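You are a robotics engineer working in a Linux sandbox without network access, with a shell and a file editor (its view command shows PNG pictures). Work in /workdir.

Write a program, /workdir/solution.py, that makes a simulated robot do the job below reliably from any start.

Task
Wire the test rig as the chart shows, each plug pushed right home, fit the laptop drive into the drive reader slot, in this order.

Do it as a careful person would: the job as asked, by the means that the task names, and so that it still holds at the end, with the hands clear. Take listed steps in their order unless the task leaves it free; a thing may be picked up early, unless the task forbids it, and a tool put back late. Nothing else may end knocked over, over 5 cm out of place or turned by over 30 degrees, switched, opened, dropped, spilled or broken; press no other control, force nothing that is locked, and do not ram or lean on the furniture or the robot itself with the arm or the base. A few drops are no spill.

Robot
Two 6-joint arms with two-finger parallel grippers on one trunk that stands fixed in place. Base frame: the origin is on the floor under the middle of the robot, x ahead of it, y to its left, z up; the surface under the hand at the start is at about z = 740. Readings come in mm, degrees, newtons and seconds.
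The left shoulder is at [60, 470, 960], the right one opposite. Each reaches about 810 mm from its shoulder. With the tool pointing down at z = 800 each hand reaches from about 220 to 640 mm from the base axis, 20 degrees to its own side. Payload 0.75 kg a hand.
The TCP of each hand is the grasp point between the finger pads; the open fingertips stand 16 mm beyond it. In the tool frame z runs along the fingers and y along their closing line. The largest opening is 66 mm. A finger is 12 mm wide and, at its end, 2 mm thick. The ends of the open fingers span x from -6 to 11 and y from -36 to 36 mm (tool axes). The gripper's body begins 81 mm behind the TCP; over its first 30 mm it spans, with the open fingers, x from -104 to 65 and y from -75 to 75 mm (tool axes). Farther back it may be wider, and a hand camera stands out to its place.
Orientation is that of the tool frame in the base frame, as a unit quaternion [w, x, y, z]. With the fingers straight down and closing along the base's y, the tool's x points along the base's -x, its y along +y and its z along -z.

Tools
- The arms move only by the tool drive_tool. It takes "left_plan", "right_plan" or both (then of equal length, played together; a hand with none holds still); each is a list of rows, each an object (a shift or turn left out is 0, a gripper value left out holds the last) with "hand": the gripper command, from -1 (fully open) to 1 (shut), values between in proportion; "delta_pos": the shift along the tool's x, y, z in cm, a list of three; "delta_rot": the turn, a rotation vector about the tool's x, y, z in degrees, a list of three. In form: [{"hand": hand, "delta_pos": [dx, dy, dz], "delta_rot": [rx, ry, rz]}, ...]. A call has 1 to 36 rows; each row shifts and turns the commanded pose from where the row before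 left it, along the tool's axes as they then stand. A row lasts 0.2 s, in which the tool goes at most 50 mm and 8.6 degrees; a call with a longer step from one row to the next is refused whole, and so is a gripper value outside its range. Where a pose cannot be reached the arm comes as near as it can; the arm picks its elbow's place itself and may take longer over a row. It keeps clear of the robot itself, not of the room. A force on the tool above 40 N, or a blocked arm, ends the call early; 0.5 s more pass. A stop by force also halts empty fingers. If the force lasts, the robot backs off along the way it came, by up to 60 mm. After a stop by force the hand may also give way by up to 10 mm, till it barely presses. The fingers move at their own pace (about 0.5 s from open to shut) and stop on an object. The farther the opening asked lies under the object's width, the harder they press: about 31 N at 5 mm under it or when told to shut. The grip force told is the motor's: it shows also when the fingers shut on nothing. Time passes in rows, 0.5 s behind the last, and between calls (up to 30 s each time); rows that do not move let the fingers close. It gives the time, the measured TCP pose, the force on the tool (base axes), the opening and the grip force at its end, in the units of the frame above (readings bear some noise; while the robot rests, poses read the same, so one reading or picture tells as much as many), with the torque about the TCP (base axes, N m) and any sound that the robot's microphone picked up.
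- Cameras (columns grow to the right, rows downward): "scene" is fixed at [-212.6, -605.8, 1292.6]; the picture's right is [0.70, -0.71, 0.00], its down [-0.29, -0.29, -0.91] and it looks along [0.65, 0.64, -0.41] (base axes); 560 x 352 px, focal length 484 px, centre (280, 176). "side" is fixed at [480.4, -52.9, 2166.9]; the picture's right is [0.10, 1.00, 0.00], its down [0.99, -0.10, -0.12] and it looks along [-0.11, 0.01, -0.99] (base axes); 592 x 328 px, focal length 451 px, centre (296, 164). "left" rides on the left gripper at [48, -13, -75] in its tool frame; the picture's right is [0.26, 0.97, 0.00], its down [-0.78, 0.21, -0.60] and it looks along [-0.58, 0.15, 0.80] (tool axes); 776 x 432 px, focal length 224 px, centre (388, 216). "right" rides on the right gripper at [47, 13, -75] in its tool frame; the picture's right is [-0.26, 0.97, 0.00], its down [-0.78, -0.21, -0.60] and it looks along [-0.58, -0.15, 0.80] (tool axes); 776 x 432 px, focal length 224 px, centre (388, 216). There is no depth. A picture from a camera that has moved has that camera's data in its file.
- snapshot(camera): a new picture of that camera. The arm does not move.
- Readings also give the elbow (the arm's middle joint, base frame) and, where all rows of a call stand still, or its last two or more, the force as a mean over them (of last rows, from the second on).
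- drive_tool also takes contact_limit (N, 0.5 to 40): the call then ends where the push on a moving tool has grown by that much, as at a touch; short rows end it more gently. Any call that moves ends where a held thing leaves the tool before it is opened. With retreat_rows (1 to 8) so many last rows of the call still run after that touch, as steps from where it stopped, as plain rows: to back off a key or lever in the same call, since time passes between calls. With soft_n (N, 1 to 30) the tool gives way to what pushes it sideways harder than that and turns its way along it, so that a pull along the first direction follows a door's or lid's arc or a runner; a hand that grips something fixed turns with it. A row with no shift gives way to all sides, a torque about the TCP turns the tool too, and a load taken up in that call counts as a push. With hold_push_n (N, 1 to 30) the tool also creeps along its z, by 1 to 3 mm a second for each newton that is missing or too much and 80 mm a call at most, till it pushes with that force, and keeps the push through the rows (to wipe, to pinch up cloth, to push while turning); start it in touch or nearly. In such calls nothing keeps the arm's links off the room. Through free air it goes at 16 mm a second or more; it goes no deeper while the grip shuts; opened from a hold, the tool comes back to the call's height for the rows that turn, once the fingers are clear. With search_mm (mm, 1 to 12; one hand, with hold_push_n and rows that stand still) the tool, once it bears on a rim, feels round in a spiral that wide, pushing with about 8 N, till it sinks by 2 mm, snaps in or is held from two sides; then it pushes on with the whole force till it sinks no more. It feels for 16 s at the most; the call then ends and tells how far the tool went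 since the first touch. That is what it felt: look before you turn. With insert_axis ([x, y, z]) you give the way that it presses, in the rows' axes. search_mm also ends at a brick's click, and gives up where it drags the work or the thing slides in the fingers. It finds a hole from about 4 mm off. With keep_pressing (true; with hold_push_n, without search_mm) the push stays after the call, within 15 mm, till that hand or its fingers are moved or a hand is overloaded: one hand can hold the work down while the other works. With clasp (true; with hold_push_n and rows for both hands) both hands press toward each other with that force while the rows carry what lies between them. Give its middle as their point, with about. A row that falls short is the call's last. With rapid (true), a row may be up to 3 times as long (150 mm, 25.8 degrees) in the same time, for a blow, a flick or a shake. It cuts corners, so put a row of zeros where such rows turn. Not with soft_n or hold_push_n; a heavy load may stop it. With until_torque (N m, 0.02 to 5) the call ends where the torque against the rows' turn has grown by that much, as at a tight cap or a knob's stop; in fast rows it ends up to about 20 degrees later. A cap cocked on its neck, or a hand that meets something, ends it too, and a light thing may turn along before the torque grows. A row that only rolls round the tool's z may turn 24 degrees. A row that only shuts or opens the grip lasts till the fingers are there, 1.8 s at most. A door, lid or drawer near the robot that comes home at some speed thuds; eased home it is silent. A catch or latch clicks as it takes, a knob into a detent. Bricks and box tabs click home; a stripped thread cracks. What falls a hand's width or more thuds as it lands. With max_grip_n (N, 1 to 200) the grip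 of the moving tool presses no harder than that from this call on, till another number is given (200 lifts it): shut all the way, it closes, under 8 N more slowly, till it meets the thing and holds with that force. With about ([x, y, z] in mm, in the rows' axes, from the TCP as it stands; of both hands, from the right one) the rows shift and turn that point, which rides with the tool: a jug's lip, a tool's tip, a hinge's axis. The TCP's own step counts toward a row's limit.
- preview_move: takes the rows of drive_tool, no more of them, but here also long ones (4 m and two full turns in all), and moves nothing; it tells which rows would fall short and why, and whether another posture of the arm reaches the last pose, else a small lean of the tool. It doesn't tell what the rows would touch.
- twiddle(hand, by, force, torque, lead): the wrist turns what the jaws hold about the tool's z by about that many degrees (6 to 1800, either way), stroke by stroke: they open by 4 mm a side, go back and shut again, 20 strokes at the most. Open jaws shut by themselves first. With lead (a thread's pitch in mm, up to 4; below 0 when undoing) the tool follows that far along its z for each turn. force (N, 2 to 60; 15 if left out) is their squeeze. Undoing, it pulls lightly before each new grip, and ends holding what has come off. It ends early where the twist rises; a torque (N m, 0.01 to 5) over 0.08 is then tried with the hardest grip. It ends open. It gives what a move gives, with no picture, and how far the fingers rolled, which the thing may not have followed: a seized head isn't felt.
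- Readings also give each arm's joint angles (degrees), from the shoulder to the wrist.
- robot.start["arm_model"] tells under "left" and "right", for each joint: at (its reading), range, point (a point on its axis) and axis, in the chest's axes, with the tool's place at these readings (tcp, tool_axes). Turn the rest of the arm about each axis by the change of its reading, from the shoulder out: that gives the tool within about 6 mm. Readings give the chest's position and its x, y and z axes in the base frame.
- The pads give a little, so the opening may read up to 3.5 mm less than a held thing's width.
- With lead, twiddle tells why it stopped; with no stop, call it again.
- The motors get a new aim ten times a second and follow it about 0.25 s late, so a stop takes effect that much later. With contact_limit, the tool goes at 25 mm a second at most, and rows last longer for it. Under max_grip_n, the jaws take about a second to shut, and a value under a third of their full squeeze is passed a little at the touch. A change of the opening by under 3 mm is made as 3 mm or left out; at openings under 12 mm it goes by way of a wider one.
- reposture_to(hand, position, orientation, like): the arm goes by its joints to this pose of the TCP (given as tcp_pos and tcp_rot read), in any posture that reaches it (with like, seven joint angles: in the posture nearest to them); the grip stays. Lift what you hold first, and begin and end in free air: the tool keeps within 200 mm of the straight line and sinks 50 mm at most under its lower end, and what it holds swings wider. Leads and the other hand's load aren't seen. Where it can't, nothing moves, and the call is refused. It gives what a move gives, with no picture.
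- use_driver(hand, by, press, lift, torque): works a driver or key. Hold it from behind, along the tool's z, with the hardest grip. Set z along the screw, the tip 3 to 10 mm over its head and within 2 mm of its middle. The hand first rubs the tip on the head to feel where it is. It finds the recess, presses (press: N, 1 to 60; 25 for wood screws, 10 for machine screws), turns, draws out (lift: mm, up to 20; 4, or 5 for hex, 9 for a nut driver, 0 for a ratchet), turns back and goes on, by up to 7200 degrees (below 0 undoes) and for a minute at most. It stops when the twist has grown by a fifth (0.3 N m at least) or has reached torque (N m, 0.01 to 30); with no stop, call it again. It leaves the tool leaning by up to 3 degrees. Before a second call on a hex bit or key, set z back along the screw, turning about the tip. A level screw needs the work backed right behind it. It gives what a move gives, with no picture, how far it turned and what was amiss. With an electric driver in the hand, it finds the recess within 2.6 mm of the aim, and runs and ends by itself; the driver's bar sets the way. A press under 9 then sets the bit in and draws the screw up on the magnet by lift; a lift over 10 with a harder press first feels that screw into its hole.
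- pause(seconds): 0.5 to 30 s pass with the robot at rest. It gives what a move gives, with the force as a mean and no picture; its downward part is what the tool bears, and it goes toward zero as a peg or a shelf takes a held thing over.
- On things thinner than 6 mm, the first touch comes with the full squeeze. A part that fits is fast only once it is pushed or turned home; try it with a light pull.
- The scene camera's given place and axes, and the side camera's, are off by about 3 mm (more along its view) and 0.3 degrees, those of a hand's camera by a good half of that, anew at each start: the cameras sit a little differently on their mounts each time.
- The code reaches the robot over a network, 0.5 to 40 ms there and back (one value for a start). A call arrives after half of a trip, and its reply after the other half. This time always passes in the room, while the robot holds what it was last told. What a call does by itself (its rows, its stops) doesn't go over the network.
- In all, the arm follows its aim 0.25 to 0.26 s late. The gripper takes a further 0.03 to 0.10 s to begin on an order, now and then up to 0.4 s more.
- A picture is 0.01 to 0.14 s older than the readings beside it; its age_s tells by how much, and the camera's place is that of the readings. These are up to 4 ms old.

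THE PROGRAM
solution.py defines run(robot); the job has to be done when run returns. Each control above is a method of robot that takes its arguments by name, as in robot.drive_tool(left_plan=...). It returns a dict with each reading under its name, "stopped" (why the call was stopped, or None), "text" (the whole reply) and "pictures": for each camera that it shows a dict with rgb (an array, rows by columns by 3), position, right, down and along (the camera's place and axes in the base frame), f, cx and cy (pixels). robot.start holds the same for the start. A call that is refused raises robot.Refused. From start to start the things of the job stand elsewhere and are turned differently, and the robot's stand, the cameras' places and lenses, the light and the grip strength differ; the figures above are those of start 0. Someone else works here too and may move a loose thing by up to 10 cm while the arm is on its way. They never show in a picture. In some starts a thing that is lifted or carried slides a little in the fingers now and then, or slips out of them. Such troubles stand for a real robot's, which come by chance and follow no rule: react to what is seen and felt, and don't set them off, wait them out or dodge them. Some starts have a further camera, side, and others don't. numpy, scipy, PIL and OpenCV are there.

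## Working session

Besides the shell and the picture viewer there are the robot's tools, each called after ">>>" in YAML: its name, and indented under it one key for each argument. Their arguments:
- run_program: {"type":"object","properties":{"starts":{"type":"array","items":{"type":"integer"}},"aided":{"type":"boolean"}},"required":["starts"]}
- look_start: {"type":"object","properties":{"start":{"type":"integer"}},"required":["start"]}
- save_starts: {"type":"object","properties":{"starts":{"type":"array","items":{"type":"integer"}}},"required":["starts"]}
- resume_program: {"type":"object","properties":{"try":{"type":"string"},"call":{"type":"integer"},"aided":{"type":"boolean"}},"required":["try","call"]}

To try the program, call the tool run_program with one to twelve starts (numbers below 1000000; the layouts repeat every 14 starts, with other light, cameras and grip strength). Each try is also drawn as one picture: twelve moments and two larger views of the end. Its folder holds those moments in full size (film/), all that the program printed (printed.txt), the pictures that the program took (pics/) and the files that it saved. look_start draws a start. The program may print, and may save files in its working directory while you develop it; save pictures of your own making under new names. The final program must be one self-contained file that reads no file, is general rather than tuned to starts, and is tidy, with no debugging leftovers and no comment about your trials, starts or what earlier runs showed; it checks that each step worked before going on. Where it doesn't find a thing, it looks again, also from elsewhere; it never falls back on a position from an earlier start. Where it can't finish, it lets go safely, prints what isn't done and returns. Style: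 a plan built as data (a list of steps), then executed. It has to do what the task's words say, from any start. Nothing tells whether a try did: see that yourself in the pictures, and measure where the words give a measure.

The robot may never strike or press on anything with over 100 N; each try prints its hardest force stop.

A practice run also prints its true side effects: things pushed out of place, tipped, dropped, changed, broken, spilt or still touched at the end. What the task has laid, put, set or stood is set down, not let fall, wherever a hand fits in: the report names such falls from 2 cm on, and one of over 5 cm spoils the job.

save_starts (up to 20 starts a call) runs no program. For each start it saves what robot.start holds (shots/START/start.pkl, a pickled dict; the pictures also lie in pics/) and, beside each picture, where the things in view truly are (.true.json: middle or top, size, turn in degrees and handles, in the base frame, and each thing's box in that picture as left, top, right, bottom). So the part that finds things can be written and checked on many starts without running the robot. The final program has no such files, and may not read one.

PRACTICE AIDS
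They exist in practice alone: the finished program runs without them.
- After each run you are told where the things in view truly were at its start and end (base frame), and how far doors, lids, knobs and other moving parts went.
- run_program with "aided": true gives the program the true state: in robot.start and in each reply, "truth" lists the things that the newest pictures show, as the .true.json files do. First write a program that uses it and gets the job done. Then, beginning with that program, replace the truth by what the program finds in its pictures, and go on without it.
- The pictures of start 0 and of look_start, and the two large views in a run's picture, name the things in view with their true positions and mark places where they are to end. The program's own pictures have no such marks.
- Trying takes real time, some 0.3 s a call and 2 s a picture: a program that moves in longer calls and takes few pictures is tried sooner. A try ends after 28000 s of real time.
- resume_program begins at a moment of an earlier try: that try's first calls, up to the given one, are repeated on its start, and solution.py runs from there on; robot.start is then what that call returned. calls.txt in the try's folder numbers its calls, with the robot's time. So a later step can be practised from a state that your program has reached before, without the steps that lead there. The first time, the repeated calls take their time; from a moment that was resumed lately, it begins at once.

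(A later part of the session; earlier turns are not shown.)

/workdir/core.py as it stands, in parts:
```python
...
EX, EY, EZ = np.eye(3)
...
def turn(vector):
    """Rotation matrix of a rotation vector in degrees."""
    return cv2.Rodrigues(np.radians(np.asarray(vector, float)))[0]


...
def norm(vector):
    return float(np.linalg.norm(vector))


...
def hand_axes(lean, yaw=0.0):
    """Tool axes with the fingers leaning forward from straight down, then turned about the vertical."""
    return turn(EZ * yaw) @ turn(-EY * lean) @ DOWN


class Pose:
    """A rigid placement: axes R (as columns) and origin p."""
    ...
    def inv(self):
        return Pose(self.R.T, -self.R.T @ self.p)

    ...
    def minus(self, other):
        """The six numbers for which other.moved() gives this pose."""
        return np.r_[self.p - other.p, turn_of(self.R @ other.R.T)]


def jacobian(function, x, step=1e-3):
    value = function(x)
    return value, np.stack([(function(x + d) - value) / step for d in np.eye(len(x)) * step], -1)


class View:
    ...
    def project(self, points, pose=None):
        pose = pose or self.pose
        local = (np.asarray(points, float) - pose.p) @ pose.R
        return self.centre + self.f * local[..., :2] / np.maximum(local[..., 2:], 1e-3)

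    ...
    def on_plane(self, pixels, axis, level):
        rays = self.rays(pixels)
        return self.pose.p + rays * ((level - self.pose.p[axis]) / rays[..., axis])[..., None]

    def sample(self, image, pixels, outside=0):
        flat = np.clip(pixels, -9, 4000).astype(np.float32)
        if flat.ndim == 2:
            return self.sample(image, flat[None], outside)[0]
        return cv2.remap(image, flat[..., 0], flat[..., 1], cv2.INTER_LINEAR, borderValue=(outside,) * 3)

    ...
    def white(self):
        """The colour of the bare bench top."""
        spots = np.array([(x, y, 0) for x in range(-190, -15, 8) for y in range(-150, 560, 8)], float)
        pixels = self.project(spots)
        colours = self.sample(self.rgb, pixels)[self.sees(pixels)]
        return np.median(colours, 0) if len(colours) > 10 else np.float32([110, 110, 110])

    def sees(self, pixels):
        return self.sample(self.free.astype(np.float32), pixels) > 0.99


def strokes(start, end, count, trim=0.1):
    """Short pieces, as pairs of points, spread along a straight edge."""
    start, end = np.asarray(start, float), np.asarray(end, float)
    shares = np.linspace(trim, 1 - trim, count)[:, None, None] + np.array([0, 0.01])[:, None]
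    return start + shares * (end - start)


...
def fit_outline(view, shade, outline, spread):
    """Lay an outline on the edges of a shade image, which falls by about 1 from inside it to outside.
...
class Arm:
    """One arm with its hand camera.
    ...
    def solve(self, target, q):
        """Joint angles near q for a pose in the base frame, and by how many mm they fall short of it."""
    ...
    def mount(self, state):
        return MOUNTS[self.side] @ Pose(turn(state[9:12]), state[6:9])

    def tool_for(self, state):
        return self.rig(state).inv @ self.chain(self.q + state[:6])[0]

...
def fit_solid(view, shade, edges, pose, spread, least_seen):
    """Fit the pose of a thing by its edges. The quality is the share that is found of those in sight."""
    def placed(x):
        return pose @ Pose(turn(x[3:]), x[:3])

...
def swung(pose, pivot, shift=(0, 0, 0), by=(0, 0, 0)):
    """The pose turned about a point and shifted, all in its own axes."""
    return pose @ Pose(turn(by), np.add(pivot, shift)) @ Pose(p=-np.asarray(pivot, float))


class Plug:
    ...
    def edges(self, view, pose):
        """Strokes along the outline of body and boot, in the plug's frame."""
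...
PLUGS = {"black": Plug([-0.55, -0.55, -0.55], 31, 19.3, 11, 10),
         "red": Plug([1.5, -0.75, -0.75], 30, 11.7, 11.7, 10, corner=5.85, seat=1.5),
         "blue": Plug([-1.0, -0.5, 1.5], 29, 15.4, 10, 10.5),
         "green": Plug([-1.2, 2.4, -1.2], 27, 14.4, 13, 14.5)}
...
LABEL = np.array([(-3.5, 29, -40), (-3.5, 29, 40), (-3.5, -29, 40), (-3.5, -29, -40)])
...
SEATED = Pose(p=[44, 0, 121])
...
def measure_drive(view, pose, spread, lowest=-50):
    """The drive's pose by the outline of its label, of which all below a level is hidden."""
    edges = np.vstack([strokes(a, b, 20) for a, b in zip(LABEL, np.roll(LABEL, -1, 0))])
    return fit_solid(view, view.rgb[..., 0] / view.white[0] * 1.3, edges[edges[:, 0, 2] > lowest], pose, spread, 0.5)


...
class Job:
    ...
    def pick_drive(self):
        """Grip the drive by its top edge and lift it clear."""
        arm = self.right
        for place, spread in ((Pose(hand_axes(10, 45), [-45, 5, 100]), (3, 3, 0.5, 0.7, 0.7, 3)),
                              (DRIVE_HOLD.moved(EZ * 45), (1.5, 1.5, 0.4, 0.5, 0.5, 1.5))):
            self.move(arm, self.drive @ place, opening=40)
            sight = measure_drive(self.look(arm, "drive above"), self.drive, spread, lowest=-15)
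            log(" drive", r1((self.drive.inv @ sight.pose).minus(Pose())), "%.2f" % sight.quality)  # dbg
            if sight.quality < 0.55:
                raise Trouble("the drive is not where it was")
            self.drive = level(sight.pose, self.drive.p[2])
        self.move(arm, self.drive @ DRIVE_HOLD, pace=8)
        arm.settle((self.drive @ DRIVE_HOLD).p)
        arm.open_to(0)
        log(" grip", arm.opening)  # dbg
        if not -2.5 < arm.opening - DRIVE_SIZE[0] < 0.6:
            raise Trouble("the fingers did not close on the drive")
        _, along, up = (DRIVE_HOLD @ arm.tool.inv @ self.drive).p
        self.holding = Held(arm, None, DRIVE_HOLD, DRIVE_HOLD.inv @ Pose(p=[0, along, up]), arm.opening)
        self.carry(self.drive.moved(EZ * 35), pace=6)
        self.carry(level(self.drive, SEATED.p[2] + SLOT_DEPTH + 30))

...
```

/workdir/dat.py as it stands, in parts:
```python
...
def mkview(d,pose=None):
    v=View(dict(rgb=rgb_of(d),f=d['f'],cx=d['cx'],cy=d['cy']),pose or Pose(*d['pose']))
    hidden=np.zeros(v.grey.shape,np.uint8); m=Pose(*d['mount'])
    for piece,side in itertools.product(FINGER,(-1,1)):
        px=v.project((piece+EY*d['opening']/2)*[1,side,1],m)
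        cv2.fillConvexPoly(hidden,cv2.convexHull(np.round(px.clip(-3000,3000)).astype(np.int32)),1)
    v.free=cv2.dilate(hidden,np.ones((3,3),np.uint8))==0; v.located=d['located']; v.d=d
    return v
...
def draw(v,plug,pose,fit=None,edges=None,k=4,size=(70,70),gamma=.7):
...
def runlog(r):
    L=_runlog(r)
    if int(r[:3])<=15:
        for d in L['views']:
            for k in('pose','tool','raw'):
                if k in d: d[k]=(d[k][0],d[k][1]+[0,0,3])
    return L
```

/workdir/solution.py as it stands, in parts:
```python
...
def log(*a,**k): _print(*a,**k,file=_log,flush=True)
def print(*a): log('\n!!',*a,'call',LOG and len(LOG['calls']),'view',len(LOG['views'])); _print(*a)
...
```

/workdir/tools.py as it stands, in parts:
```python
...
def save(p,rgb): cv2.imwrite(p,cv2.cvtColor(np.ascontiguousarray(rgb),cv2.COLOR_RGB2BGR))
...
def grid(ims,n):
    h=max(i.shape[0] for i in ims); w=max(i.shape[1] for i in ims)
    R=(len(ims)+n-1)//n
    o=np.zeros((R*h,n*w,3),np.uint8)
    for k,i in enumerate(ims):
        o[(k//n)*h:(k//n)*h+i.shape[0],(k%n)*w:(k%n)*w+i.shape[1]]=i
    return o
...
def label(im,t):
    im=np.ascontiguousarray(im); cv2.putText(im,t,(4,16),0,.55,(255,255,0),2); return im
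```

View /workdir/tmp/f.png

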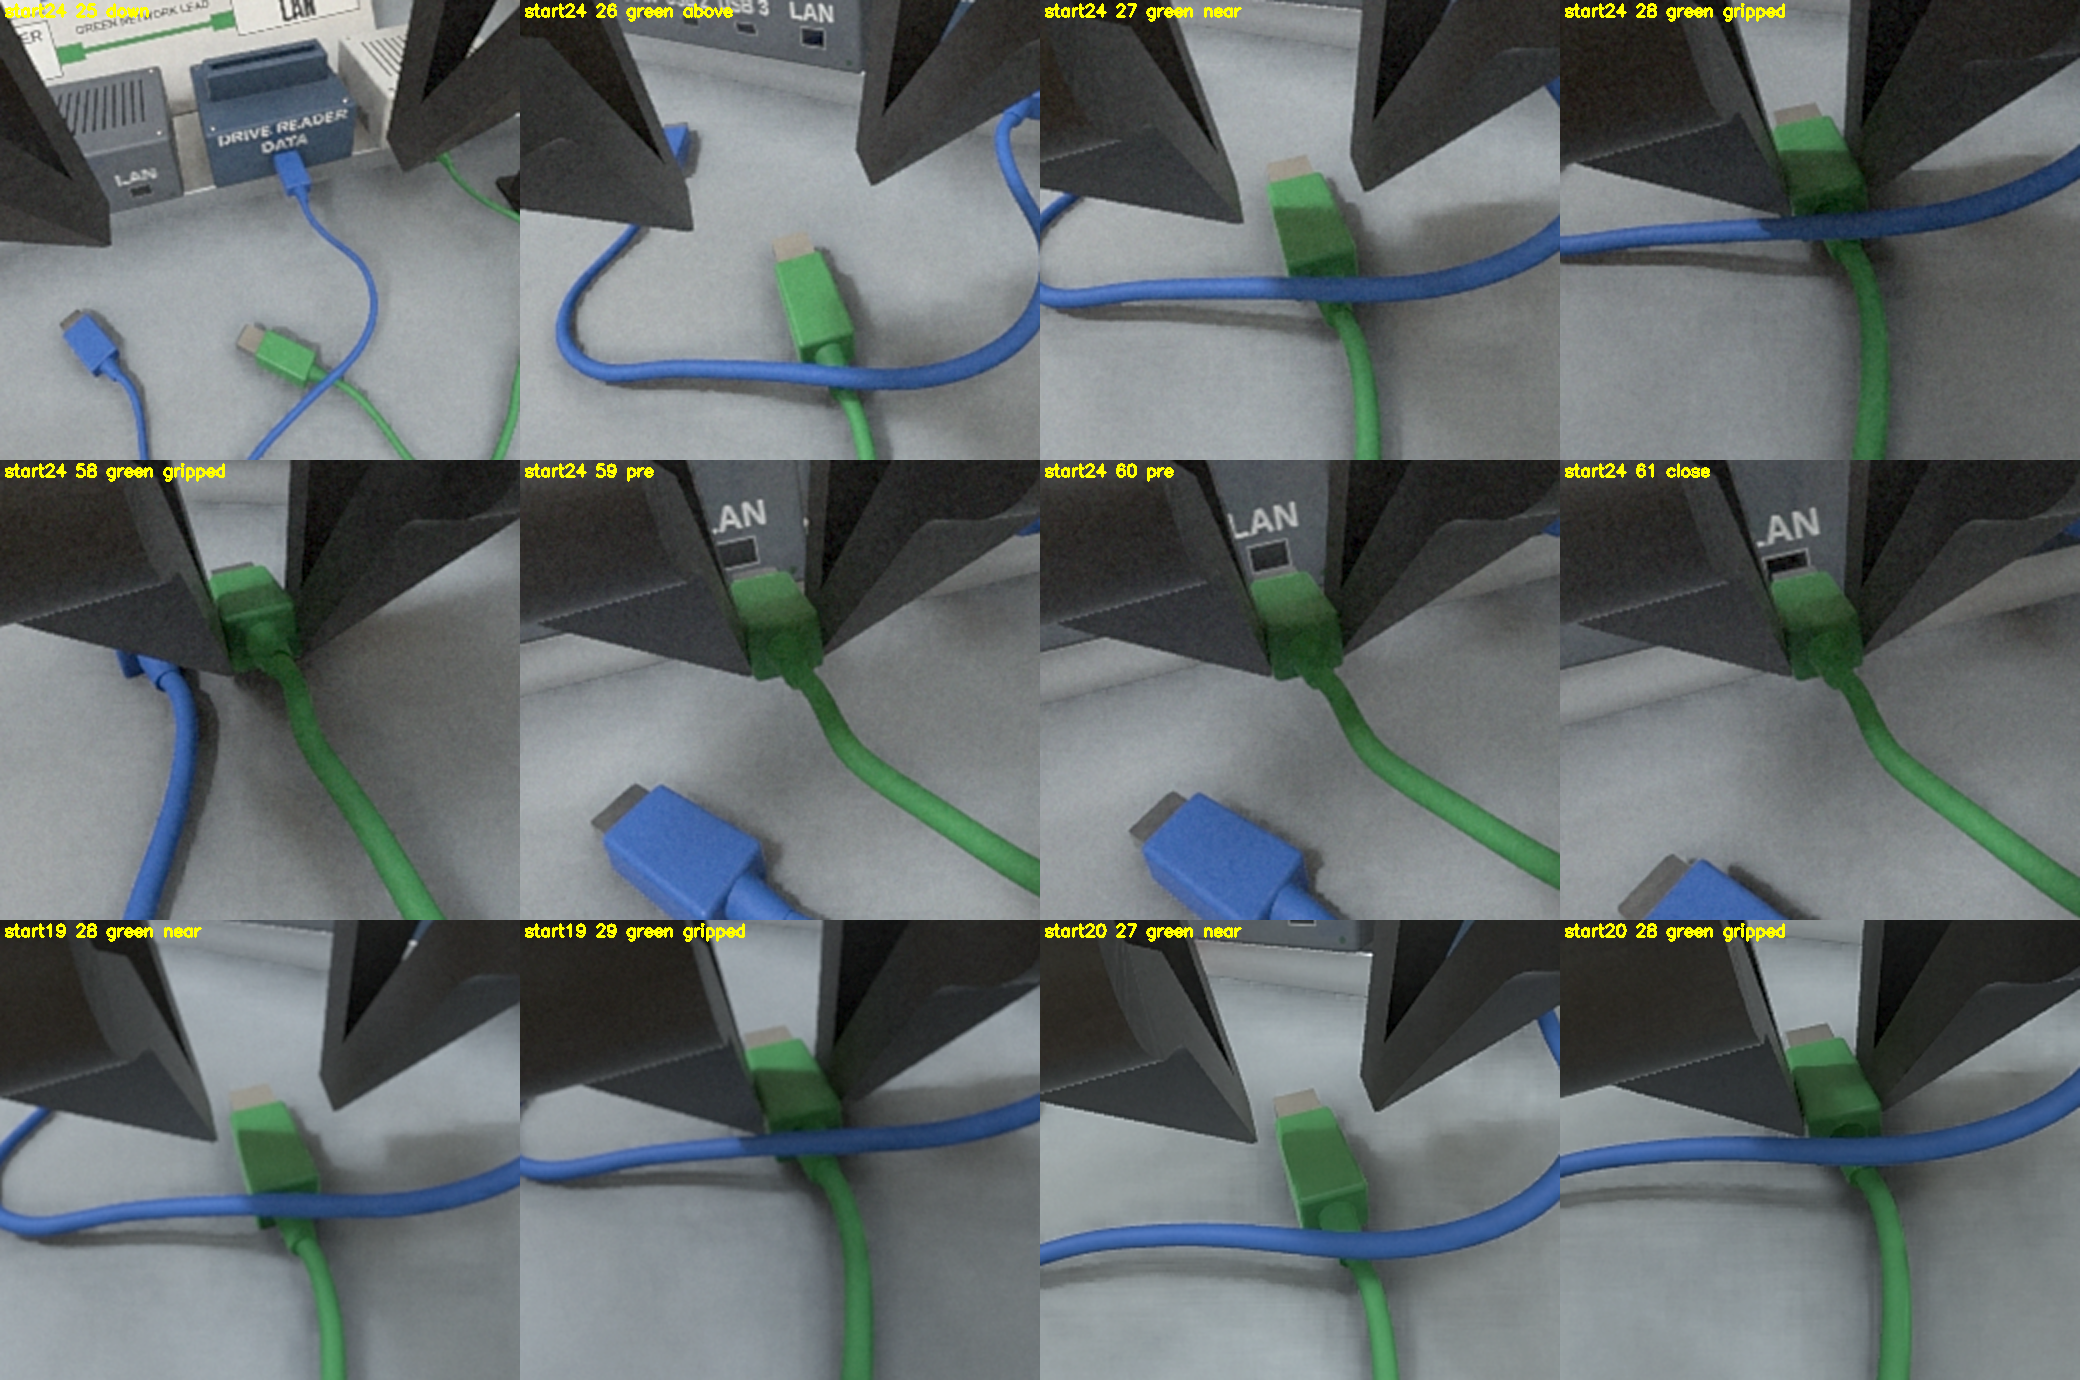

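```bash
cd /workdir && cat > an27.py <<'EOF'
from dat import *
ims=[]
for r in sorted(glob.glob('runs/021_*')):
    r=r.split('/')[-1]; L=runlog(r); V=L['views']
    ids=[i for i,v in enumerate(V) if v['tag']=='drive in slot']
    for i in ids[1:]:
        v=mkview(V[i])
        s=measure_drive(v,SEATED,(0.5,3,3,3,.7,.7),lowest=-20)
        print(r,i,v.located,V[i].get('matches'),s.pose.minus(SEATED),'%.2f'%s.quality,v.pose.p)
    if ids[1:] and len(ims)<4:
        c=v.project(SEATED.p).astype(int); k=4; x0,y0=c-[80,80]
        im=cv2.warpAffine(v.rgb,np.float32([[k,0,-k*x0],[0,k,-k*y0]]),(k*160,k*160),flags=cv2.INTER_CUBIC).clip(0,255).astype('u1')
        for P,col in ((LABEL,(255,0,255)),(np.array([(-3.5,35,-50),(-3.5,35,50),(-3.5,-35,50),(-3.5,-35,-50)]),(0,255,0))):
            for p in v.project(SEATED(P)): cv2.circle(im,tuple(np.round((p-[x0,y0])*k).astype(int)),3,col,-1)
        ims.append(im[::-1,::-1])
save('tmp/f.png',grid(ims[:3],3))
EOF
python an27.py; ls runs/021_start20; 
```

```text
021_start19 88 True 70 [ 0.27 -0.76  1.87 -0.02 -0.07  1.45] 1.00 [-176.63  140.61  166.99]
021_start20 81 True 71 [ 0.04 -2.75  2.19 -0.21 -0.11  0.46] 1.00 [-183.51  142.5   158.72]
021_start20 86 True 70 [ 0.06 -1.97  1.8   0.07 -0.06  0.49] 1.00 [-180.24  139.78  174.42]
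021_start26 102 True 70 [-0.15 -2.37  1.87 -0.04 -0.1  -0.53] 1.00 [-179.26  140.69  167.7 ]
021_start29 101 True 57 [ 0.1  -1.68  1.52  0.06 -0.02  0.99] 1.00 [-172.42  197.45  164.28]
021_start33 79 True 70 [-0.11 -3.25  2.16 -0.25 -0.15 -0.22] 1.00 [-177.25  140.72  163.92]
021_start33 85 True 69 [ 0.   -0.77  4.47 -0.3  -0.07  0.09] 1.00 [-179.87  136.88  161.75]
021_start33 90 True 70 [-0.06 -3.26  2.2  -0.17 -0.07 -0.01] 1.00 [-177.5   140.83  162.83]
021_start33 96 True 63 [-0.07 -1.08  5.26 -0.28 -0.04 -0.22] 1.00 [-179.66  142.61  156.05]
021_start33 105 True 69 [-0.14 -2.79  0.57 -0.12 -0.05 -0.43] 1.00 [-178.94  136.33  167.71]
021_start36 80 True 70 [-0.05 -2.61  1.2   0.01 -0.08  0.01] 1.00 [-180.04  143.82  164.83]
021_start40 87 True 71 [ 0.11 -2.06  2.39 -0.18 -0.07  0.74] 1.00 [-180.4   143.15  166.09]
021_start40 92 True 70 [-0.04 -1.84  4.38 -0.17 -0.19 -0.02] 1.00 [-183.25  138.76  161.6 ]
021_start40 97 True 70 [ 0.16 -1.96  2.34 -0.16 -0.03  1.  ] 1.00 [-181.66  141.54  165.87]
021_start40 102 True 71 [ 0.22  0.92  3.83 -0.14 -0.15  1.03] 1.00 [-183.26  142.43  160.22]
021_start40 107 True 69 [ 0.07 -0.88  1.54 -0.02 -0.06  0.41] 1.00 [-181.32  137.6   172.89]
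calls.txt
film
film.png
log.pkl
log.txt
pics
printed.txt
solution.py
```

View /workdir/tmp/f.png

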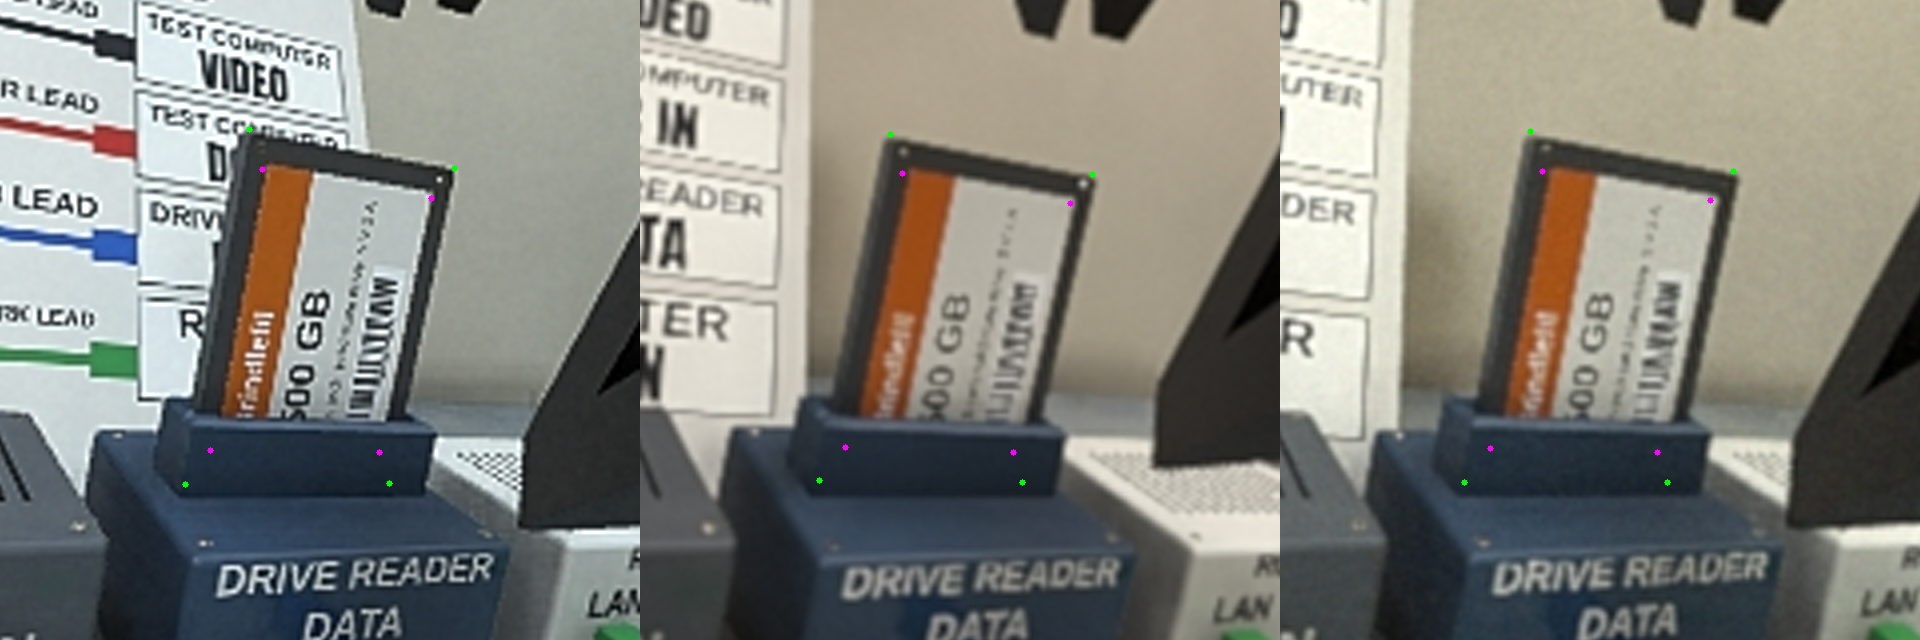

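```bash
cd /workdir && for s in 33 40 36; do echo "## $s"; sed -n '/ in slot/,$p' runs/021_start$s/log.txt | sed 's/, /,/g' | cut -c1-420; done
```

```text
## 33
 in slot [0.0,2.4,7.3,0.9,0.1,-0.0] 0.38 True
 drive [-0.7,0.1,-0.3,-0.0,-0.3,0.1] 1.00
 drive [-1.5,0.2,0.0,-0.1,0.0,0.0] 0.83
 grip 5.8
 held [-0.1,0.6,1.5,0.1,0.0,0.8] 0.90 True
 held [-0.2,-0.7,-0.3,-0.0,0.2,0.3] 0.84 True
 [-0.2,-0.9,25.5] [0.2,-0.5,24.6] [-1.0,0.2,16.3] [-1.6,-0.4,8.6] [-1.7,-0.7,2.0] 8 [-2.2,-0.5,1.2]  16 [-2.1,-0.5,1.1]  0.1 [-1.3,-0.2,1.3]  in slot [-0.1,-3.3,2.2,-0.2,-0.2,-0.2] 1.00 True
 drive [-0.8,2.7,-0.9,0.1,-0.6,-0.8] 1.00
 drive [-1.4,-0.0,0.1,-0.2,0.1,1.2] 1.00
 grip 5.8
 held [-0.3,-1.6,-1.9,0.9,0.0,0.7] 0.91 True
 held [-0.4,1.0,1.2,0.0,0.2,0.3] 0.93 True
 held [-0.3,0.7,0.1,0.1,0.2,0.3] 0.91 True
 [-1.6,0.0,22.9] [-1.6,0.2,22.7] [-0.8,1.5,20.3] [-0.8,1.2,11.1] [-0.9,0.8,2.1] 8 [-1.7,-0.2,1.2]  16 [-1.4,-0.1,1.0]  0.1 [-1.1,-0.2,1.2]  in slot [0.0,-0.8,4.5,-0.3,-0.1,0.1] 1.00 True
 drive [-0.1,-0.1,-1.2,-0.1,-1.8,-1.8] 0.90
 drive [-0.8,-0.2,0.1,-0.2,0.0,1.3] 0.96
 grip 5.8
 held [-0.2,1.9,-1.4,0.4,-0.0,0.7] 0.94 True
 held [-0.4,-0.5,-0.6,0.1,0.1,0.3] 0.91 True
 [-0.6,0.3,26.5] [-0.6,-0.1,23.2] [-0.3,0.2,21.4] [-0.8,0.4,7.5] [-1.0,0.3,2.9] 8 [-2.1,0.6,2.1]  16 [-2.1,1.3,1.8]  0.1 [-3.5,1.6,2.1]  in slot [-0.1,-3.3,2.2,-0.2,-0.1,-0.0] 1.00 True
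 drive [-0.9,2.3,-1.0,0.1,-0.9,-0.5] 1.00
 drive [-1.5,0.4,0.1,-0.2,0.2,1.1] 0.98
 grip 5.8
 held [-0.3,-1.4,-2.1,0.6,0.0,0.6] 0.90 True
 held [-0.3,0.5,1.0,-0.0,0.1,0.4] 0.90 True
 [-1.9,-0.8,20.2] [-1.4,-0.2,22.2] [1.7,1.3,22.6] [2.2,2.1,21.6] held [-0.3,0.1,-0.3,-0.2,0.3,0.3] 0.93 True
 [-0.7,-0.4,23.1] [-0.3,-0.5,22.6] [-0.8,0.8,19.3] [-0.2,1.5,14.3] [-0.7,1.1,5.6] 8 [-3.1,-1.0,0.6]  16 [-2.6,-1.4,0.1]  0.1 [-2.9,-1.5,0.3] 
!! Trouble with the fitting of the drive: the drive does not stay seated call 423 view 96
 in slot [-0.1,-1.1,5.3,-0.3,-0.0,-0.2] 1.00 True
 drive [-1.4,0.7,-1.4,-0.1,-2.2,-1.8] 0.90
 drive [-0.8,-0.4,0.1,-0.1,-0.0,1.4] 0.96
 grip 5.8
 held [-0.2,1.8,-1.6,0.2,-0.1,0.8] 0.91 True
 held [-0.3,-0.5,-1.2,-0.0,0.1,0.4] 0.93 True
 [-0.0,0.4,29.8] [-0.1,0.8,24.3] [0.5,0.8,24.0] [2.0,0.8,23.5] held [-0.4,0.4,0.2,-0.1,0.1,0.2] 0.91 True
 [-1.3,0.1,25.6] [0.3,0.1,25.7] [1.2,0.5,24.1] held [-0.4,0.0,-0.1,0.0,0.1,0.1] 0.91 True
 [-2.0,-0.4,25.9] [0.4,0.9,24.0] [0.9,1.2,23.9] [2.1,1.9,23.5] held [-0.3,-0.1,-0.1,-0.2,0.1,0.1] 0.93 True
 [-3.7,-2.4,24.8] [-0.1,0.2,24.9] [0.9,1.0,24.3] held [-0.2,-0.2,-0.1,-0.2,0.0,0.1] 0.91 True
 [1.0,0.5,30.1] [-0.8,-0.2,23.1] [-0.3,0.8,20.1] [-0.3,0.4,9.9] [-1.0,0.2,2.6] 8 [-2.1,0.6,2.1]  16 [-2.0,0.6,1.8]  0.1 [-2.2,0.4,2.1]  in slot [-0.1,-2.8,0.6,-0.1,-0.1,-0.4] 1.00 True
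wired 8 t 794.2
## 40
 in slot [0.0,0.0,0.0,0.0,0.0,0.0] 0.00 True
 drive [1.0,-0.5,-0.8,0.0,-0.7,0.6] 1.00
 drive [-2.1,0.1,0.0,0.0,-0.1,-0.2] 0.83
 grip 5.9
 held [0.0,1.5,1.6,0.8,-0.0,1.0] 0.90 True
 held [-0.1,-0.5,-0.0,0.0,0.1,0.6] 0.90 True
 [-1.2,-0.3,24.4] [-0.9,-0.0,22.9] [-0.6,0.4,17.1] [-0.2,0.2,8.8] [0.7,0.3,5.2] 8 [-0.0,0.8,2.3]  16 [-0.4,1.2,2.1]  0.1 [0.5,1.4,2.1]  in slot [0.1,-2.1,2.4,-0.2,-0.1,0.7] 1.00 True
 drive [1.1,2.0,-1.4,0.0,-1.4,-1.8] 1.00
 drive [-2.0,-0.3,0.1,-0.1,0.1,0.8] 1.00
 grip 6.2
 held [-0.1,-0.5,-2.3,0.8,0.0,0.9] 0.91 True
 held [-0.2,0.3,1.1,-0.1,0.1,0.5] 0.90 True
 [-0.2,-0.4,22.8] [-0.2,-0.3,22.9] [-0.4,0.8,18.9] [-0.1,-0.1,11.8] [-0.6,-0.3,1.1] 8 [-0.7,-1.0,0.9]  16 [-0.8,-1.0,0.8]  0.1 [-0.6,-0.7,1.0]  in slot [-0.0,-1.8,4.4,-0.2,-0.2,-0.0] 1.00 True
 drive [-0.4,1.3,-1.5,-0.2,-2.3,-2.0] 0.89
 drive [-1.7,-0.2,0.0,-0.1,0.1,1.1] 0.98
 grip 6.2
 held [-0.1,0.8,-0.9,0.5,-0.0,0.9] 0.90 True
 held [-0.2,-0.4,-0.6,-0.0,0.1,0.5] 0.90 True
 [-1.4,-0.3,24.6] [-0.1,0.3,23.6] [-0.3,-0.2,18.1] [-0.0,0.0,10.8] [-0.3,-0.0,2.4] 8 [-0.7,-0.0,2.2]  16 [0.0,0.3,2.1]  0.1 [0.7,0.7,2.1]  in slot [0.2,-2.0,2.3,-0.2,-0.0,1.0] 1.00 True
 drive [1.3,1.4,-1.4,-0.0,-1.4,-1.8] 1.00
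 drive [-2.3,-0.1,0.1,-0.2,0.1,1.0] 0.98
 grip 5.9
 held [-0.2,-1.8,-1.7,-0.5,0.1,0.8] 0.90 True
 held [-0.1,0.7,0.5,0.1,0.1,0.6] 0.90 True
 [-0.8,-0.6,24.7] [-0.6,-0.8,22.9] [-0.1,1.0,20.6] [0.5,1.0,12.1] [1.1,1.4,6.9] 8 [-0.5,0.3,1.2]  16 [-0.4,0.2,0.9]  0.1 [0.6,0.4,1.0] 
!! Trouble with the fitting of the drive: the drive does not stay seated call 462 view 102
 in slot [0.2,0.9,3.8,-0.1,-0.1,1.0] 1.00 True
 drive [0.5,0.3,-1.4,-0.2,-2.0,-1.9] 0.92
 drive [-1.7,-0.2,0.0,-0.1,-0.0,1.0] 0.98
 grip 6.2
 held [-0.2,0.5,-0.0,-0.8,0.0,0.8] 0.91 True
 held [-0.3,0.3,-1.1,0.2,0.1,0.5] 0.91 True
 [-1.2,-0.7,26.1] [-0.1,-0.1,24.7] [0.2,0.7,20.3] [-0.2,0.5,11.4] [0.3,0.2,3.1] 8 [0.3,1.6,2.5]  16 [0.3,1.6,2.3]  0.1 [0.4,2.1,2.4]  in slot [0.1,-0.9,1.5,-0.0,-0.1,0.4] 1.00 True
wired 8 t 834.6
## 36
 in slot [0.0,0.4,-0.0,-6.2,0.2,-0.0] 0.21 True
 drive [0.4,-0.2,-0.5,0.0,-0.3,0.5] 1.00
 drive [-1.9,-0.3,0.0,-0.1,-0.2,-0.5] 0.83
 grip 6.1
 held [0.0,-0.9,2.4,1.0,0.0,1.0] 0.89 True
 held [-0.0,0.4,0.2,0.1,0.2,0.7] 0.89 True
 [1.3,-0.4,30.3] [1.5,0.9,25.7] [1.4,1.1,24.1] held [-0.1,-0.2,0.2,0.0,0.1,0.4] 0.89 True
 [0.0,0.9,29.3] [0.3,0.2,25.9] [-0.3,0.3,18.7] [-0.0,0.0,14.2] [-0.1,-0.3,5.9] 8 [-0.6,-0.7,2.8]  16 [-0.5,-0.9,2.7]  0.1 [-0.6,-0.6,2.5]  in slot [-0.0,-2.6,1.2,0.0,-0.1,0.0] 1.00 True
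wired 8 t 558.8
```

```bash
cd /workdir && cat > an28.py <<'EOF'
from dat import *
ims=[]
for r,i in (('021_start33',79),('021_start33',85),('021_start33',96),('021_start33',105)):
    V=runlog(r)['views']; d=V[i]
    v=mkview(d); raw=Pose(*d['raw'])
    print(raw.minus(v.pose),d['surprise'],np.sqrt(np.diag(d['cover'])))
    v2=mkview(d,raw); print(' raw',measure_drive(v2,SEATED,(0.5,3,3,3,.7,.7),lowest=-20).pose.minus(SEATED))
    c=v.project(SEATED.p-[0,0,20]).astype(int); k=3; x0,y0=c-[80,100]
    im=cv2.warpAffine(v.rgb,np.float32([[k,0,-k*x0],[0,k,-k*y0]]),(k*160,k*200),flags=cv2.INTER_CUBIC).clip(0,255).astype('u1')
    for P,col in ((SEATED(LABEL),(255,0,255)),(SEATED([(-3.5,35,50),(-3.5,-35,50)]),(0,255,0)),([(0,49,71),(0,-49,71),(88,49,71),(35,41,91),(35,-41,91)],(255,255,0))):
        for p in v.project(P): cv2.circle(im,tuple(np.round((p-[x0,y0])*k).astype(int)),2,col,-1)
    ims.append(im[::-1,::-1])
save('tmp/f.png',grid(ims,4))
EOF
python an28.py
```

```text
[-0.09  0.45  0.21  0.05 -0.1   0.04] [ 0.29  0.84  0.86  0.06 -0.15  0.1 ] [0.3  0.1  0.48 0.02 0.16 0.02]
 raw [-0.08 -2.57  2.64 -0.18 -0.19 -0.16]
[ 0.07 -0.85 -1.37  0.15  0.03 -0.03] [ 0.08 -0.81 -4.5   0.44  0.19 -0.03] [0.3  0.11 0.49 0.02 0.16 0.02]
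 raw [-0.01 -1.63  2.65 -0.16 -0.07  0.07]
[-0.04 -0.47 -1.61  0.14  0.19 -0.06] [-0.6   0.22 -6.14  0.56  0.45 -0.07] [0.32 0.1  0.55 0.02 0.18 0.02]
 raw [-0.11 -1.89  2.58 -0.19  0.03 -0.35]
[-0.61  0.23  1.42  0.02 -0.2   0.13] [-1.23 -0.76  5.98 -0.36 -0.41  0.05] [0.3  0.11 0.46 0.02 0.15 0.02]
 raw [-0.12 -2.14  2.72 -0.06 -0.11 -0.38]
```

View /workdir/tmp/f.png

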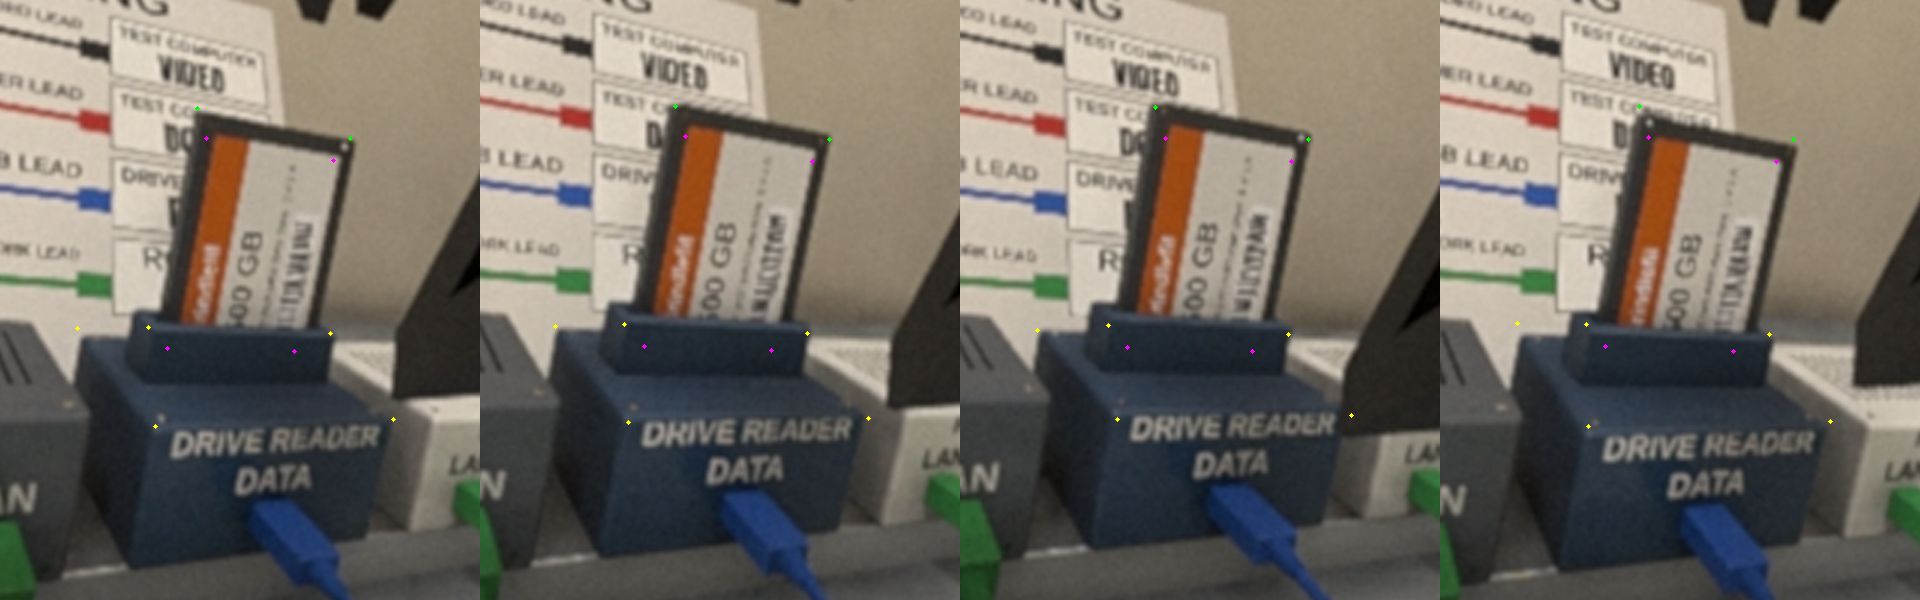

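```bash
cd /workdir && cat > an29.py <<'EOF'
from dat import *
from collections import defaultdict
S=defaultdict(list)
for r in sorted(glob.glob('runs/02[01]_*')):
    r=r.split('/')[-1]; V=runlog(r)['views']
    for i,d in enumerate(V):
        if d['located']:
            raw=Pose(*d['raw']); f=Pose(*d['pose']); pr=Pose(*d['prior'])
            t=(d['tag'] or '').split()[-1] if d['tag'] and not d['tag'].startswith('check') else 'check'
            P=raw(EZ*110)
            S[t].append(np.r_[f(EZ*110)-P,pr(EZ*110)-P])
for t,a in S.items():
    a=np.array(a); print('%-8s'%t,len(a),'filt rms',np.sqrt((a[:,:3]**2).mean(0)),'max',np.abs(a[:,:3]).max(0),'prior rms',np.sqrt((a[:,3:]**2).mean(0)),'max',np.abs(a[:,3:]).max(0))
EOF
python an29.py
```

```text
cal      68 filt rms [0.3  0.03 0.4 ] max [0.68 0.09 0.91] prior rms [ 4.22 24.35  2.43] max [10.85 95.63  7.75]
survey   54 filt rms [0.87 0.18 1.  ] max [2.57 0.62 2.93] prior rms [1.24 0.6  1.59] max [4.15 1.68 4.83]
seek     147 filt rms [0.82 0.17 0.75] max [3.31 0.76 3.16] prior rms [0.87 0.41 0.91] max [2.99 1.5  3.73]
above    189 filt rms [0.26 0.2  0.27] max [1.31 1.01 1.37] prior rms [0.44 0.44 0.48] max [1.17 1.39 1.17]
near     133 filt rms [0.25 0.2  0.17] max [0.88 0.93 0.63] prior rms [0.31 0.29 0.25] max [0.98 1.05 0.73]
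gripped  123 filt rms [0.2  0.14 0.25] max [0.69 0.75 1.18] prior rms [0.28 0.23 0.3 ] max [0.86 0.77 1.34]
pre      201 filt rms [0.1  0.07 0.15] max [0.59 0.25 0.86] prior rms [0.24 0.32 0.31] max [1.33 1.34 1.46]
close    147 filt rms [0.12 0.06 0.08] max [0.47 0.2  0.31] prior rms [0.17 0.17 0.16] max [0.6  0.48 0.49]
check    208 filt rms [0.18 0.06 0.07] max [0.8  0.2  0.27] prior rms [0.34 0.29 0.32] max [1.27 0.87 1.42]
down     149 filt rms [0.92 0.13 0.95] max [3.71 0.55 3.94] prior rms [1.12 0.49 1.32] max [5.03 1.57 5.15]
slot     23 filt rms [0.2  0.5  0.84] max [0.65 0.87 2.05] prior rms [0.62 0.86 3.02] max [1.5  1.64 7.37]
held     40 filt rms [0.16 0.72 0.81] max [0.55 1.48 1.83] prior rms [0.47 1.18 2.5 ] max [1.2  2.38 5.74]
crowded  1 filt rms [0.03 0.05 0.12] max [0.03 0.05 0.12] prior rms [0.03 0.15 0.29] max [0.03 0.15 0.29]
```

```bash
cd /workdir && cat > an30.py <<'EOF'
from dat import *
from scipy.optimize import least_squares
obs=[]
def edgepts(v,pose):
    # sub-pixel points along the label's three upper edges
    out=[]
    shade=v.rgb[...,0]/v.white[0]*1.3
    for k,(a,b) in enumerate(zip(LABEL[:3],LABEL[1:])):
        e=strokes(a,b,20); e=e[e[:,0,2]>-15]
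        p=v.project(pose(e)); al=p[:,1]-p[:,0]; al/=np.linalg.norm(al,axis=1,keepdims=True); o=al[:,::-1]*[1,-1]
        st=np.arange(-3.5,3.6,.25); g=p[:,:1]+st[:,None]*o[:,None]; pr=v.sample(shade,g); ok=v.sees(g).all(1)
        f=pr[:,:-8]-pr[:,8:]; 
        for j in np.flatnonzero(ok&(f.max(1)>.25)):
            w=np.maximum(f[j]-.6*f[j].max(),0); out.append((k,p[j,0]+o[j]*(w@st[4:-4])/w.sum()))
    return out
for r in ('021_start20','021_start33','021_start40'):
    V=runlog(r)['views']; ids=[i for i,v in enumerate(V) if v['tag']=='drive in slot']
    for i in range(ids[1],len(V)):
        d=V[i]
        if d['tag'] not in('drive in slot','drive above'): continue
        v=mkview(d,Pose(*d['raw']) if d['tag']=='drive in slot' else None)
        s=measure_drive(v,SEATED,(2,3,3,.7,.7,1),lowest=-15)
        pts=edgepts(v,s.pose)
        P=v.on_plane(np.array([p for k,p in pts]),0,40.5)-SEATED.p; K=np.array([k for k,p in pts])
        print(r,i,d['tag'],d['located'],v.pose.p.round(),'left',np.median(P[K==0,1]).round(1),'top',np.median(P[K==1,2]).round(1),'right',np.median(P[K==2,1]).round(1))
EOF
python an30.py 2>&1 | grep -v Warn | grep -v "ret =" | grep -v "return _m"
```

```text
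021_start20 81 drive in slot True [-183.  143.  159.] left 27.2 top 42.6 right -30.2
021_start20 82 drive above True [-55. -30. 286.] left 27.1 top 41.7 right -29.5
021_start20 83 drive above False [ 31. -48. 288.] left 31.1 top 40.0 right -29.0
021_start20 86 drive in slot True [-180.  140.  175.] left 27.2 top 42.6 right -30.2
021_start33 79 drive in slot True [-177.  141.  164.] left 26.4 top 42.6 right -31.7
021_start33 80 drive above True [-56. -32. 286.] left 28.6 top 39.6 right -29.4
021_start33 81 drive above False [ 29. -49. 287.] left 47.9 top 14.2 right -25.2
021_start33 85 drive in slot True [-180.  136.  160.] left 27.3 top 42.7 right -30.6
021_start33 86 drive above False [-54. -29. 294.] left 27.4 top 41.1 right -29.7
021_start33 87 drive above False [ 29. -50. 290.] left 33.8 top 33.3 right -27.7
021_start33 90 drive in slot True [-178.  141.  163.] left 26.2 top 42.6 right -31.8
021_start33 91 drive above False [-54. -32. 294.] left 28.4 top 38.7 right -29.8
021_start33 92 drive above False [ 30. -49. 288.] left 56.4 top 7.5 right -24.5
021_start33 96 drive in slot True [-180.  142.  154.] left 27.2 top 42.5 right -31.1
021_start33 97 drive above True [-54. -28. 294.] left 28.7 top 39.2 right -29.0
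021_start33 98 drive above False [ 27. -48. 291.] left 43.4 top 17.9 right -25.0
021_start33 105 drive in slot True [-180.  137.  169.] left 26.9 top 42.7 right -31.4
021_start40 87 drive in slot True [-180.  144.  166.] left 27.5 top 42.6 right -29.8
021_start40 88 drive above True [-51. -31. 282.] left 27.8 top 41.2 right -28.9
021_start40 89 drive above False [ 31. -47. 281.] left 34.7 top 32.1 right -27.5
021_start40 92 drive in slot True [-183.  138.  161.] left 26.7 top 42.6 right -31.2
021_start40 93 drive above True [-54. -29. 285.] left 27.9 top 39.8 right -29.3
021_start40 94 drive above False [ 31. -47. 284.] left 45.5 top 9.0 right -23.1
021_start40 97 drive in slot True [-182.  142.  166.] left 27.1 top 42.5 right -30.0
021_start40 98 drive above True [-52. -30. 283.] left 27.3 top 41.4 right -29.3
021_start40 99 drive above False [ 33. -47. 281.] left 41.1 top 26.5 right -27.1
021_start40 102 drive in slot True [-183.  142.  159.] left 28.8 top 42.5 right -28.3
021_start40 103 drive above True [-51. -29. 288.] left 29.2 top 41.2 right -27.6
021_start40 104 drive above False [ 32. -46. 284.] left 40.4 top 28.7 right -25.9
021_start40 107 drive in slot True [-181.  137.  174.] left 28.0 top 42.5 right -29.6
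```

```bash
cd /workdir && cat > an31.py <<'EOF'
from dat import *
from collections import defaultdict
class R: pass
S=defaultdict(list)
for r in sorted(glob.glob('runs/021_*')):
    r=r.split('/')[-1]; L=runlog(r); V=L['views']; rb=R(); rb.start=L['start']
    A={s:Arm(rb,s) for s in('left','right')}; last={}
    for i,d in enumerate(V):
        a=A[d['side']]; a.q=d['q']
        if d['located']:
            C=d['cover0'].copy(); C[:6,:6]+=np.diag(.03**2+(.006*np.abs(d['q']-last.get(d['side'],d['q'])))**2)
            raw=Pose(*d['raw']); val,H=jacobian(lambda s:(a.tool_for(s)@a.mount(s)).minus(raw),d['state0'])
            N=2*d['cover']+np.diag(np.repeat([.2,.08],3)**2)
            t=(d['tag'] or '').split()[-1] if d['tag'] and not d['tag'].startswith('check') else 'check'
            S[t].append(val@np.linalg.solve(H@C@H.T+N,val))
        last[d['side']]=d['q']
for t,a in S.items(): print('%-8s'%t,len(a),np.percentile(a,[50,90,97,100]))
EOF
python an31.py
```

```text
cal      32 [1.66 6.13 7.81 9.14]
down     149 [1.03 2.89 6.26 9.4 ]
seek     15 [0.7  2.12 2.65 2.84]
above    101 [0.96 2.02 4.54 8.19]
near     63 [0.76 1.85 2.27 2.39]
gripped  63 [0.82 1.67 2.4  4.26]
pre      98 [ 0.72  2.04  3.21 13.8 ]
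close    72 [0.79 1.57 1.91 3.19]
check    116 [0.81 2.04 3.5  5.17]
slot     23 [ 22.   101.56 182.29 189.87]
held     40 [ 28.35 118.2  131.53 134.31]
crowded  1 [0.53 0.53 0.53 0.53]
```

```bash
cd /workdir && cat > hb.py <<'EOF'
# in-hand benchmark: (run, colour, hold, [views])
from dat import *
import re
def cases(pat='021'):
    for f in sorted(glob.glob(f'runs/{pat}*/log.txt')):
        r=f.split('/')[1]; V=runlog(r)['views']
        for m in re.finditer(r'== (\w+) .*? view (\d+)\n grasp \w+ cost \S+ \[(.*?)\] (\d+)',open(f).read()):
            i=int(m.group(2))+1; ids=[]
            while i<len(V) and V[i]['tag'] not in('down',) and not V[i]['tag'].startswith('check'):
                if V[i]['tag'].split()[-1] in('gripped','pre','close'): ids.append(i)
                i+=1
            if ids: yield r,m.group(1),Pose(hand_axes(int(m.group(4))),eval(m.group(3))),[(i,V[i]) for i in ids]
EOF
cat > an32.py <<'EOF'
from hb import *
from collections import defaultdict
def shade0(p,v): return p.shade(v)
def shade1(p,v):
    s=p.shade(v)
    if p.tint.sum()<-1: return s
    near=cv2.GaussianBlur(cv2.dilate(cv2.GaussianBlur(s,(0,0),1),np.ones((7,7),'u1')),(0,0),2)
    return s/np.clip(near,0.3,1)
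Q=defaultdict(list)
for r,c,hold,vs in cases():
    p=PLUGS[c]
    for i,d in vs:
        v=mkview(d); nom=Pose(*d['tool'])@hold.inv
        if i==vs[0][0] or i==vs[-1][0]:
            for k,sh in enumerate((shade0,shade1)):
                s=fit_solid(v,sh(p,v),p.edges(v,nom),nom,(3,.4,2,.7,8,.7),.6)
                Q[c,d['tag'].split()[-1],k].append(np.r_[s.quality,(nom.inv@s.pose).minus(Pose())[[0,2,4]]])
for k,a in sorted(Q.items()):
    a=np.array(a); print(k,len(a),'q',np.percentile(a[:,0],[0,25,50]),'med',np.median(a[:,1:],0),'sd',a[:,1:].std(0))
EOF
python an32.py
```

```text
('black', 'close', 0) 16 q [0.79 0.89 0.91] med [-0.5   0.39  0.6 ] sd [0.48 1.06 1.65]
('black', 'close', 1) 16 q [0.79 0.89 0.91] med [-0.5   0.39  0.6 ] sd [0.48 1.06 1.65]
('black', 'gripped', 0) 20 q [0.55 0.86 0.93] med [-0.37  0.61 -0.07] sd [0.78 0.59 2.49]
('black', 'gripped', 1) 20 q [0.55 0.86 0.93] med [-0.37  0.61 -0.07] sd [0.78 0.59 2.49]
('black', 'pre', 0) 1 q [0.71 0.71 0.71] med [0.22 0.82 8.37] sd [0. 0. 0.]
('black', 'pre', 1) 1 q [0.71 0.71 0.71] med [0.22 0.82 8.37] sd [0. 0. 0.]
('blue', 'close', 0) 15 q [0.89 0.91 0.96] med [-0.68  0.64 -0.25] sd [0.62 0.74 2.  ]
('blue', 'close', 1) 15 q [0.87 0.9  0.93] med [-1.41  1.19  0.28] sd [0.67 0.71 1.96]
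('blue', 'gripped', 0) 15 q [0.87 0.88 0.91] med [-0.8   0.75  0.49] sd [0.79 0.54 1.5 ]
('blue', 'gripped', 1) 15 q [0.87 0.89 0.91] med [-1.3   1.28  0.73] sd [0.92 0.56 1.51]
('green', 'close', 0) 16 q [0.55 0.75 0.79] med [-0.22  0.79  0.51] sd [0.85 0.69 2.54]
('green', 'close', 1) 16 q [0.55 0.74 0.77] med [-0.62  1.11  0.78] sd [0.84 0.75 2.29]
('green', 'gripped', 0) 19 q [0.38 0.57 0.75] med [-0.17  0.61  0.32] sd [1.21 0.67 2.58]
('green', 'gripped', 1) 19 q [0.49 0.59 0.75] med [-0.9   1.23  0.72] sd [1.05 0.65 3.03]
('green', 'pre', 0) 1 q [0.89 0.89 0.89] med [ -1.95   4.65 -30.4 ] sd [0. 0. 0.]
('green', 'pre', 1) 1 q [0.89 0.89 0.89] med [ -2.19   4.86 -30.42] sd [0. 0. 0.]
('red', 'close', 0) 16 q [0.64 0.78 0.8 ] med [ 1.03  0.65 -1.61] sd [0.95 1.08 2.72]
('red', 'close', 1) 16 q [0.62 0.78 0.8 ] med [ 0.26  1.05 -0.63] sd [0.92 1.06 2.79]
('red', 'gripped', 0) 18 q [0.55 0.74 0.78] med [-0.16  1.21  0.82] sd [0.82 0.63 2.6 ]
('red', 'gripped', 1) 18 q [0.55 0.74 0.79] med [-0.79  1.81  1.07] sd [0.85 0.68 2.52]
```

```bash
cd /workdir && cat > an33.py <<'EOF'
from hb import *
ims=[]; want={('021_start24',28),('021_start24',60),('021_start20',28),('021_start19',29)}
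n={'red':0,'green':0}
for r,c,hold,vs in cases():
    p=PLUGS[c]
    for i,d in vs:
        take=(r,i) in want
        if d['tag']=='close' and c in n and n[c]<(2 if c=='green' else 4) and i==vs[-1][0] and r in('021_start26','021_start33'): n[c]+=1; take=True
        if not take: continue
        v=mkview(d); nom=Pose(*d['tool'])@hold.inv
        if (r,i)==('021_start24',60): nom=swung(nom,[-20,0,0],by=[0,14,0])
        e=p.edges(v,nom); placed=lambda x:nom@Pose(turn(x[3:]),x[:3])
        fit=fit_outline(v,p.shade(v),lambda x:v.project(placed(x)(e)),np.array((3,.4,2,.7,8,.7)))
        ims.append(label(draw(v,p,placed(fit.x),fit,e,k=5,size=(40,48)),f'{r[4:]} {i} {fit.x[[0,2,4]].round(1)}'))
save('tmp/f.png',grid(ims,5))
EOF
python an33.py
```

```text
(no output)
```

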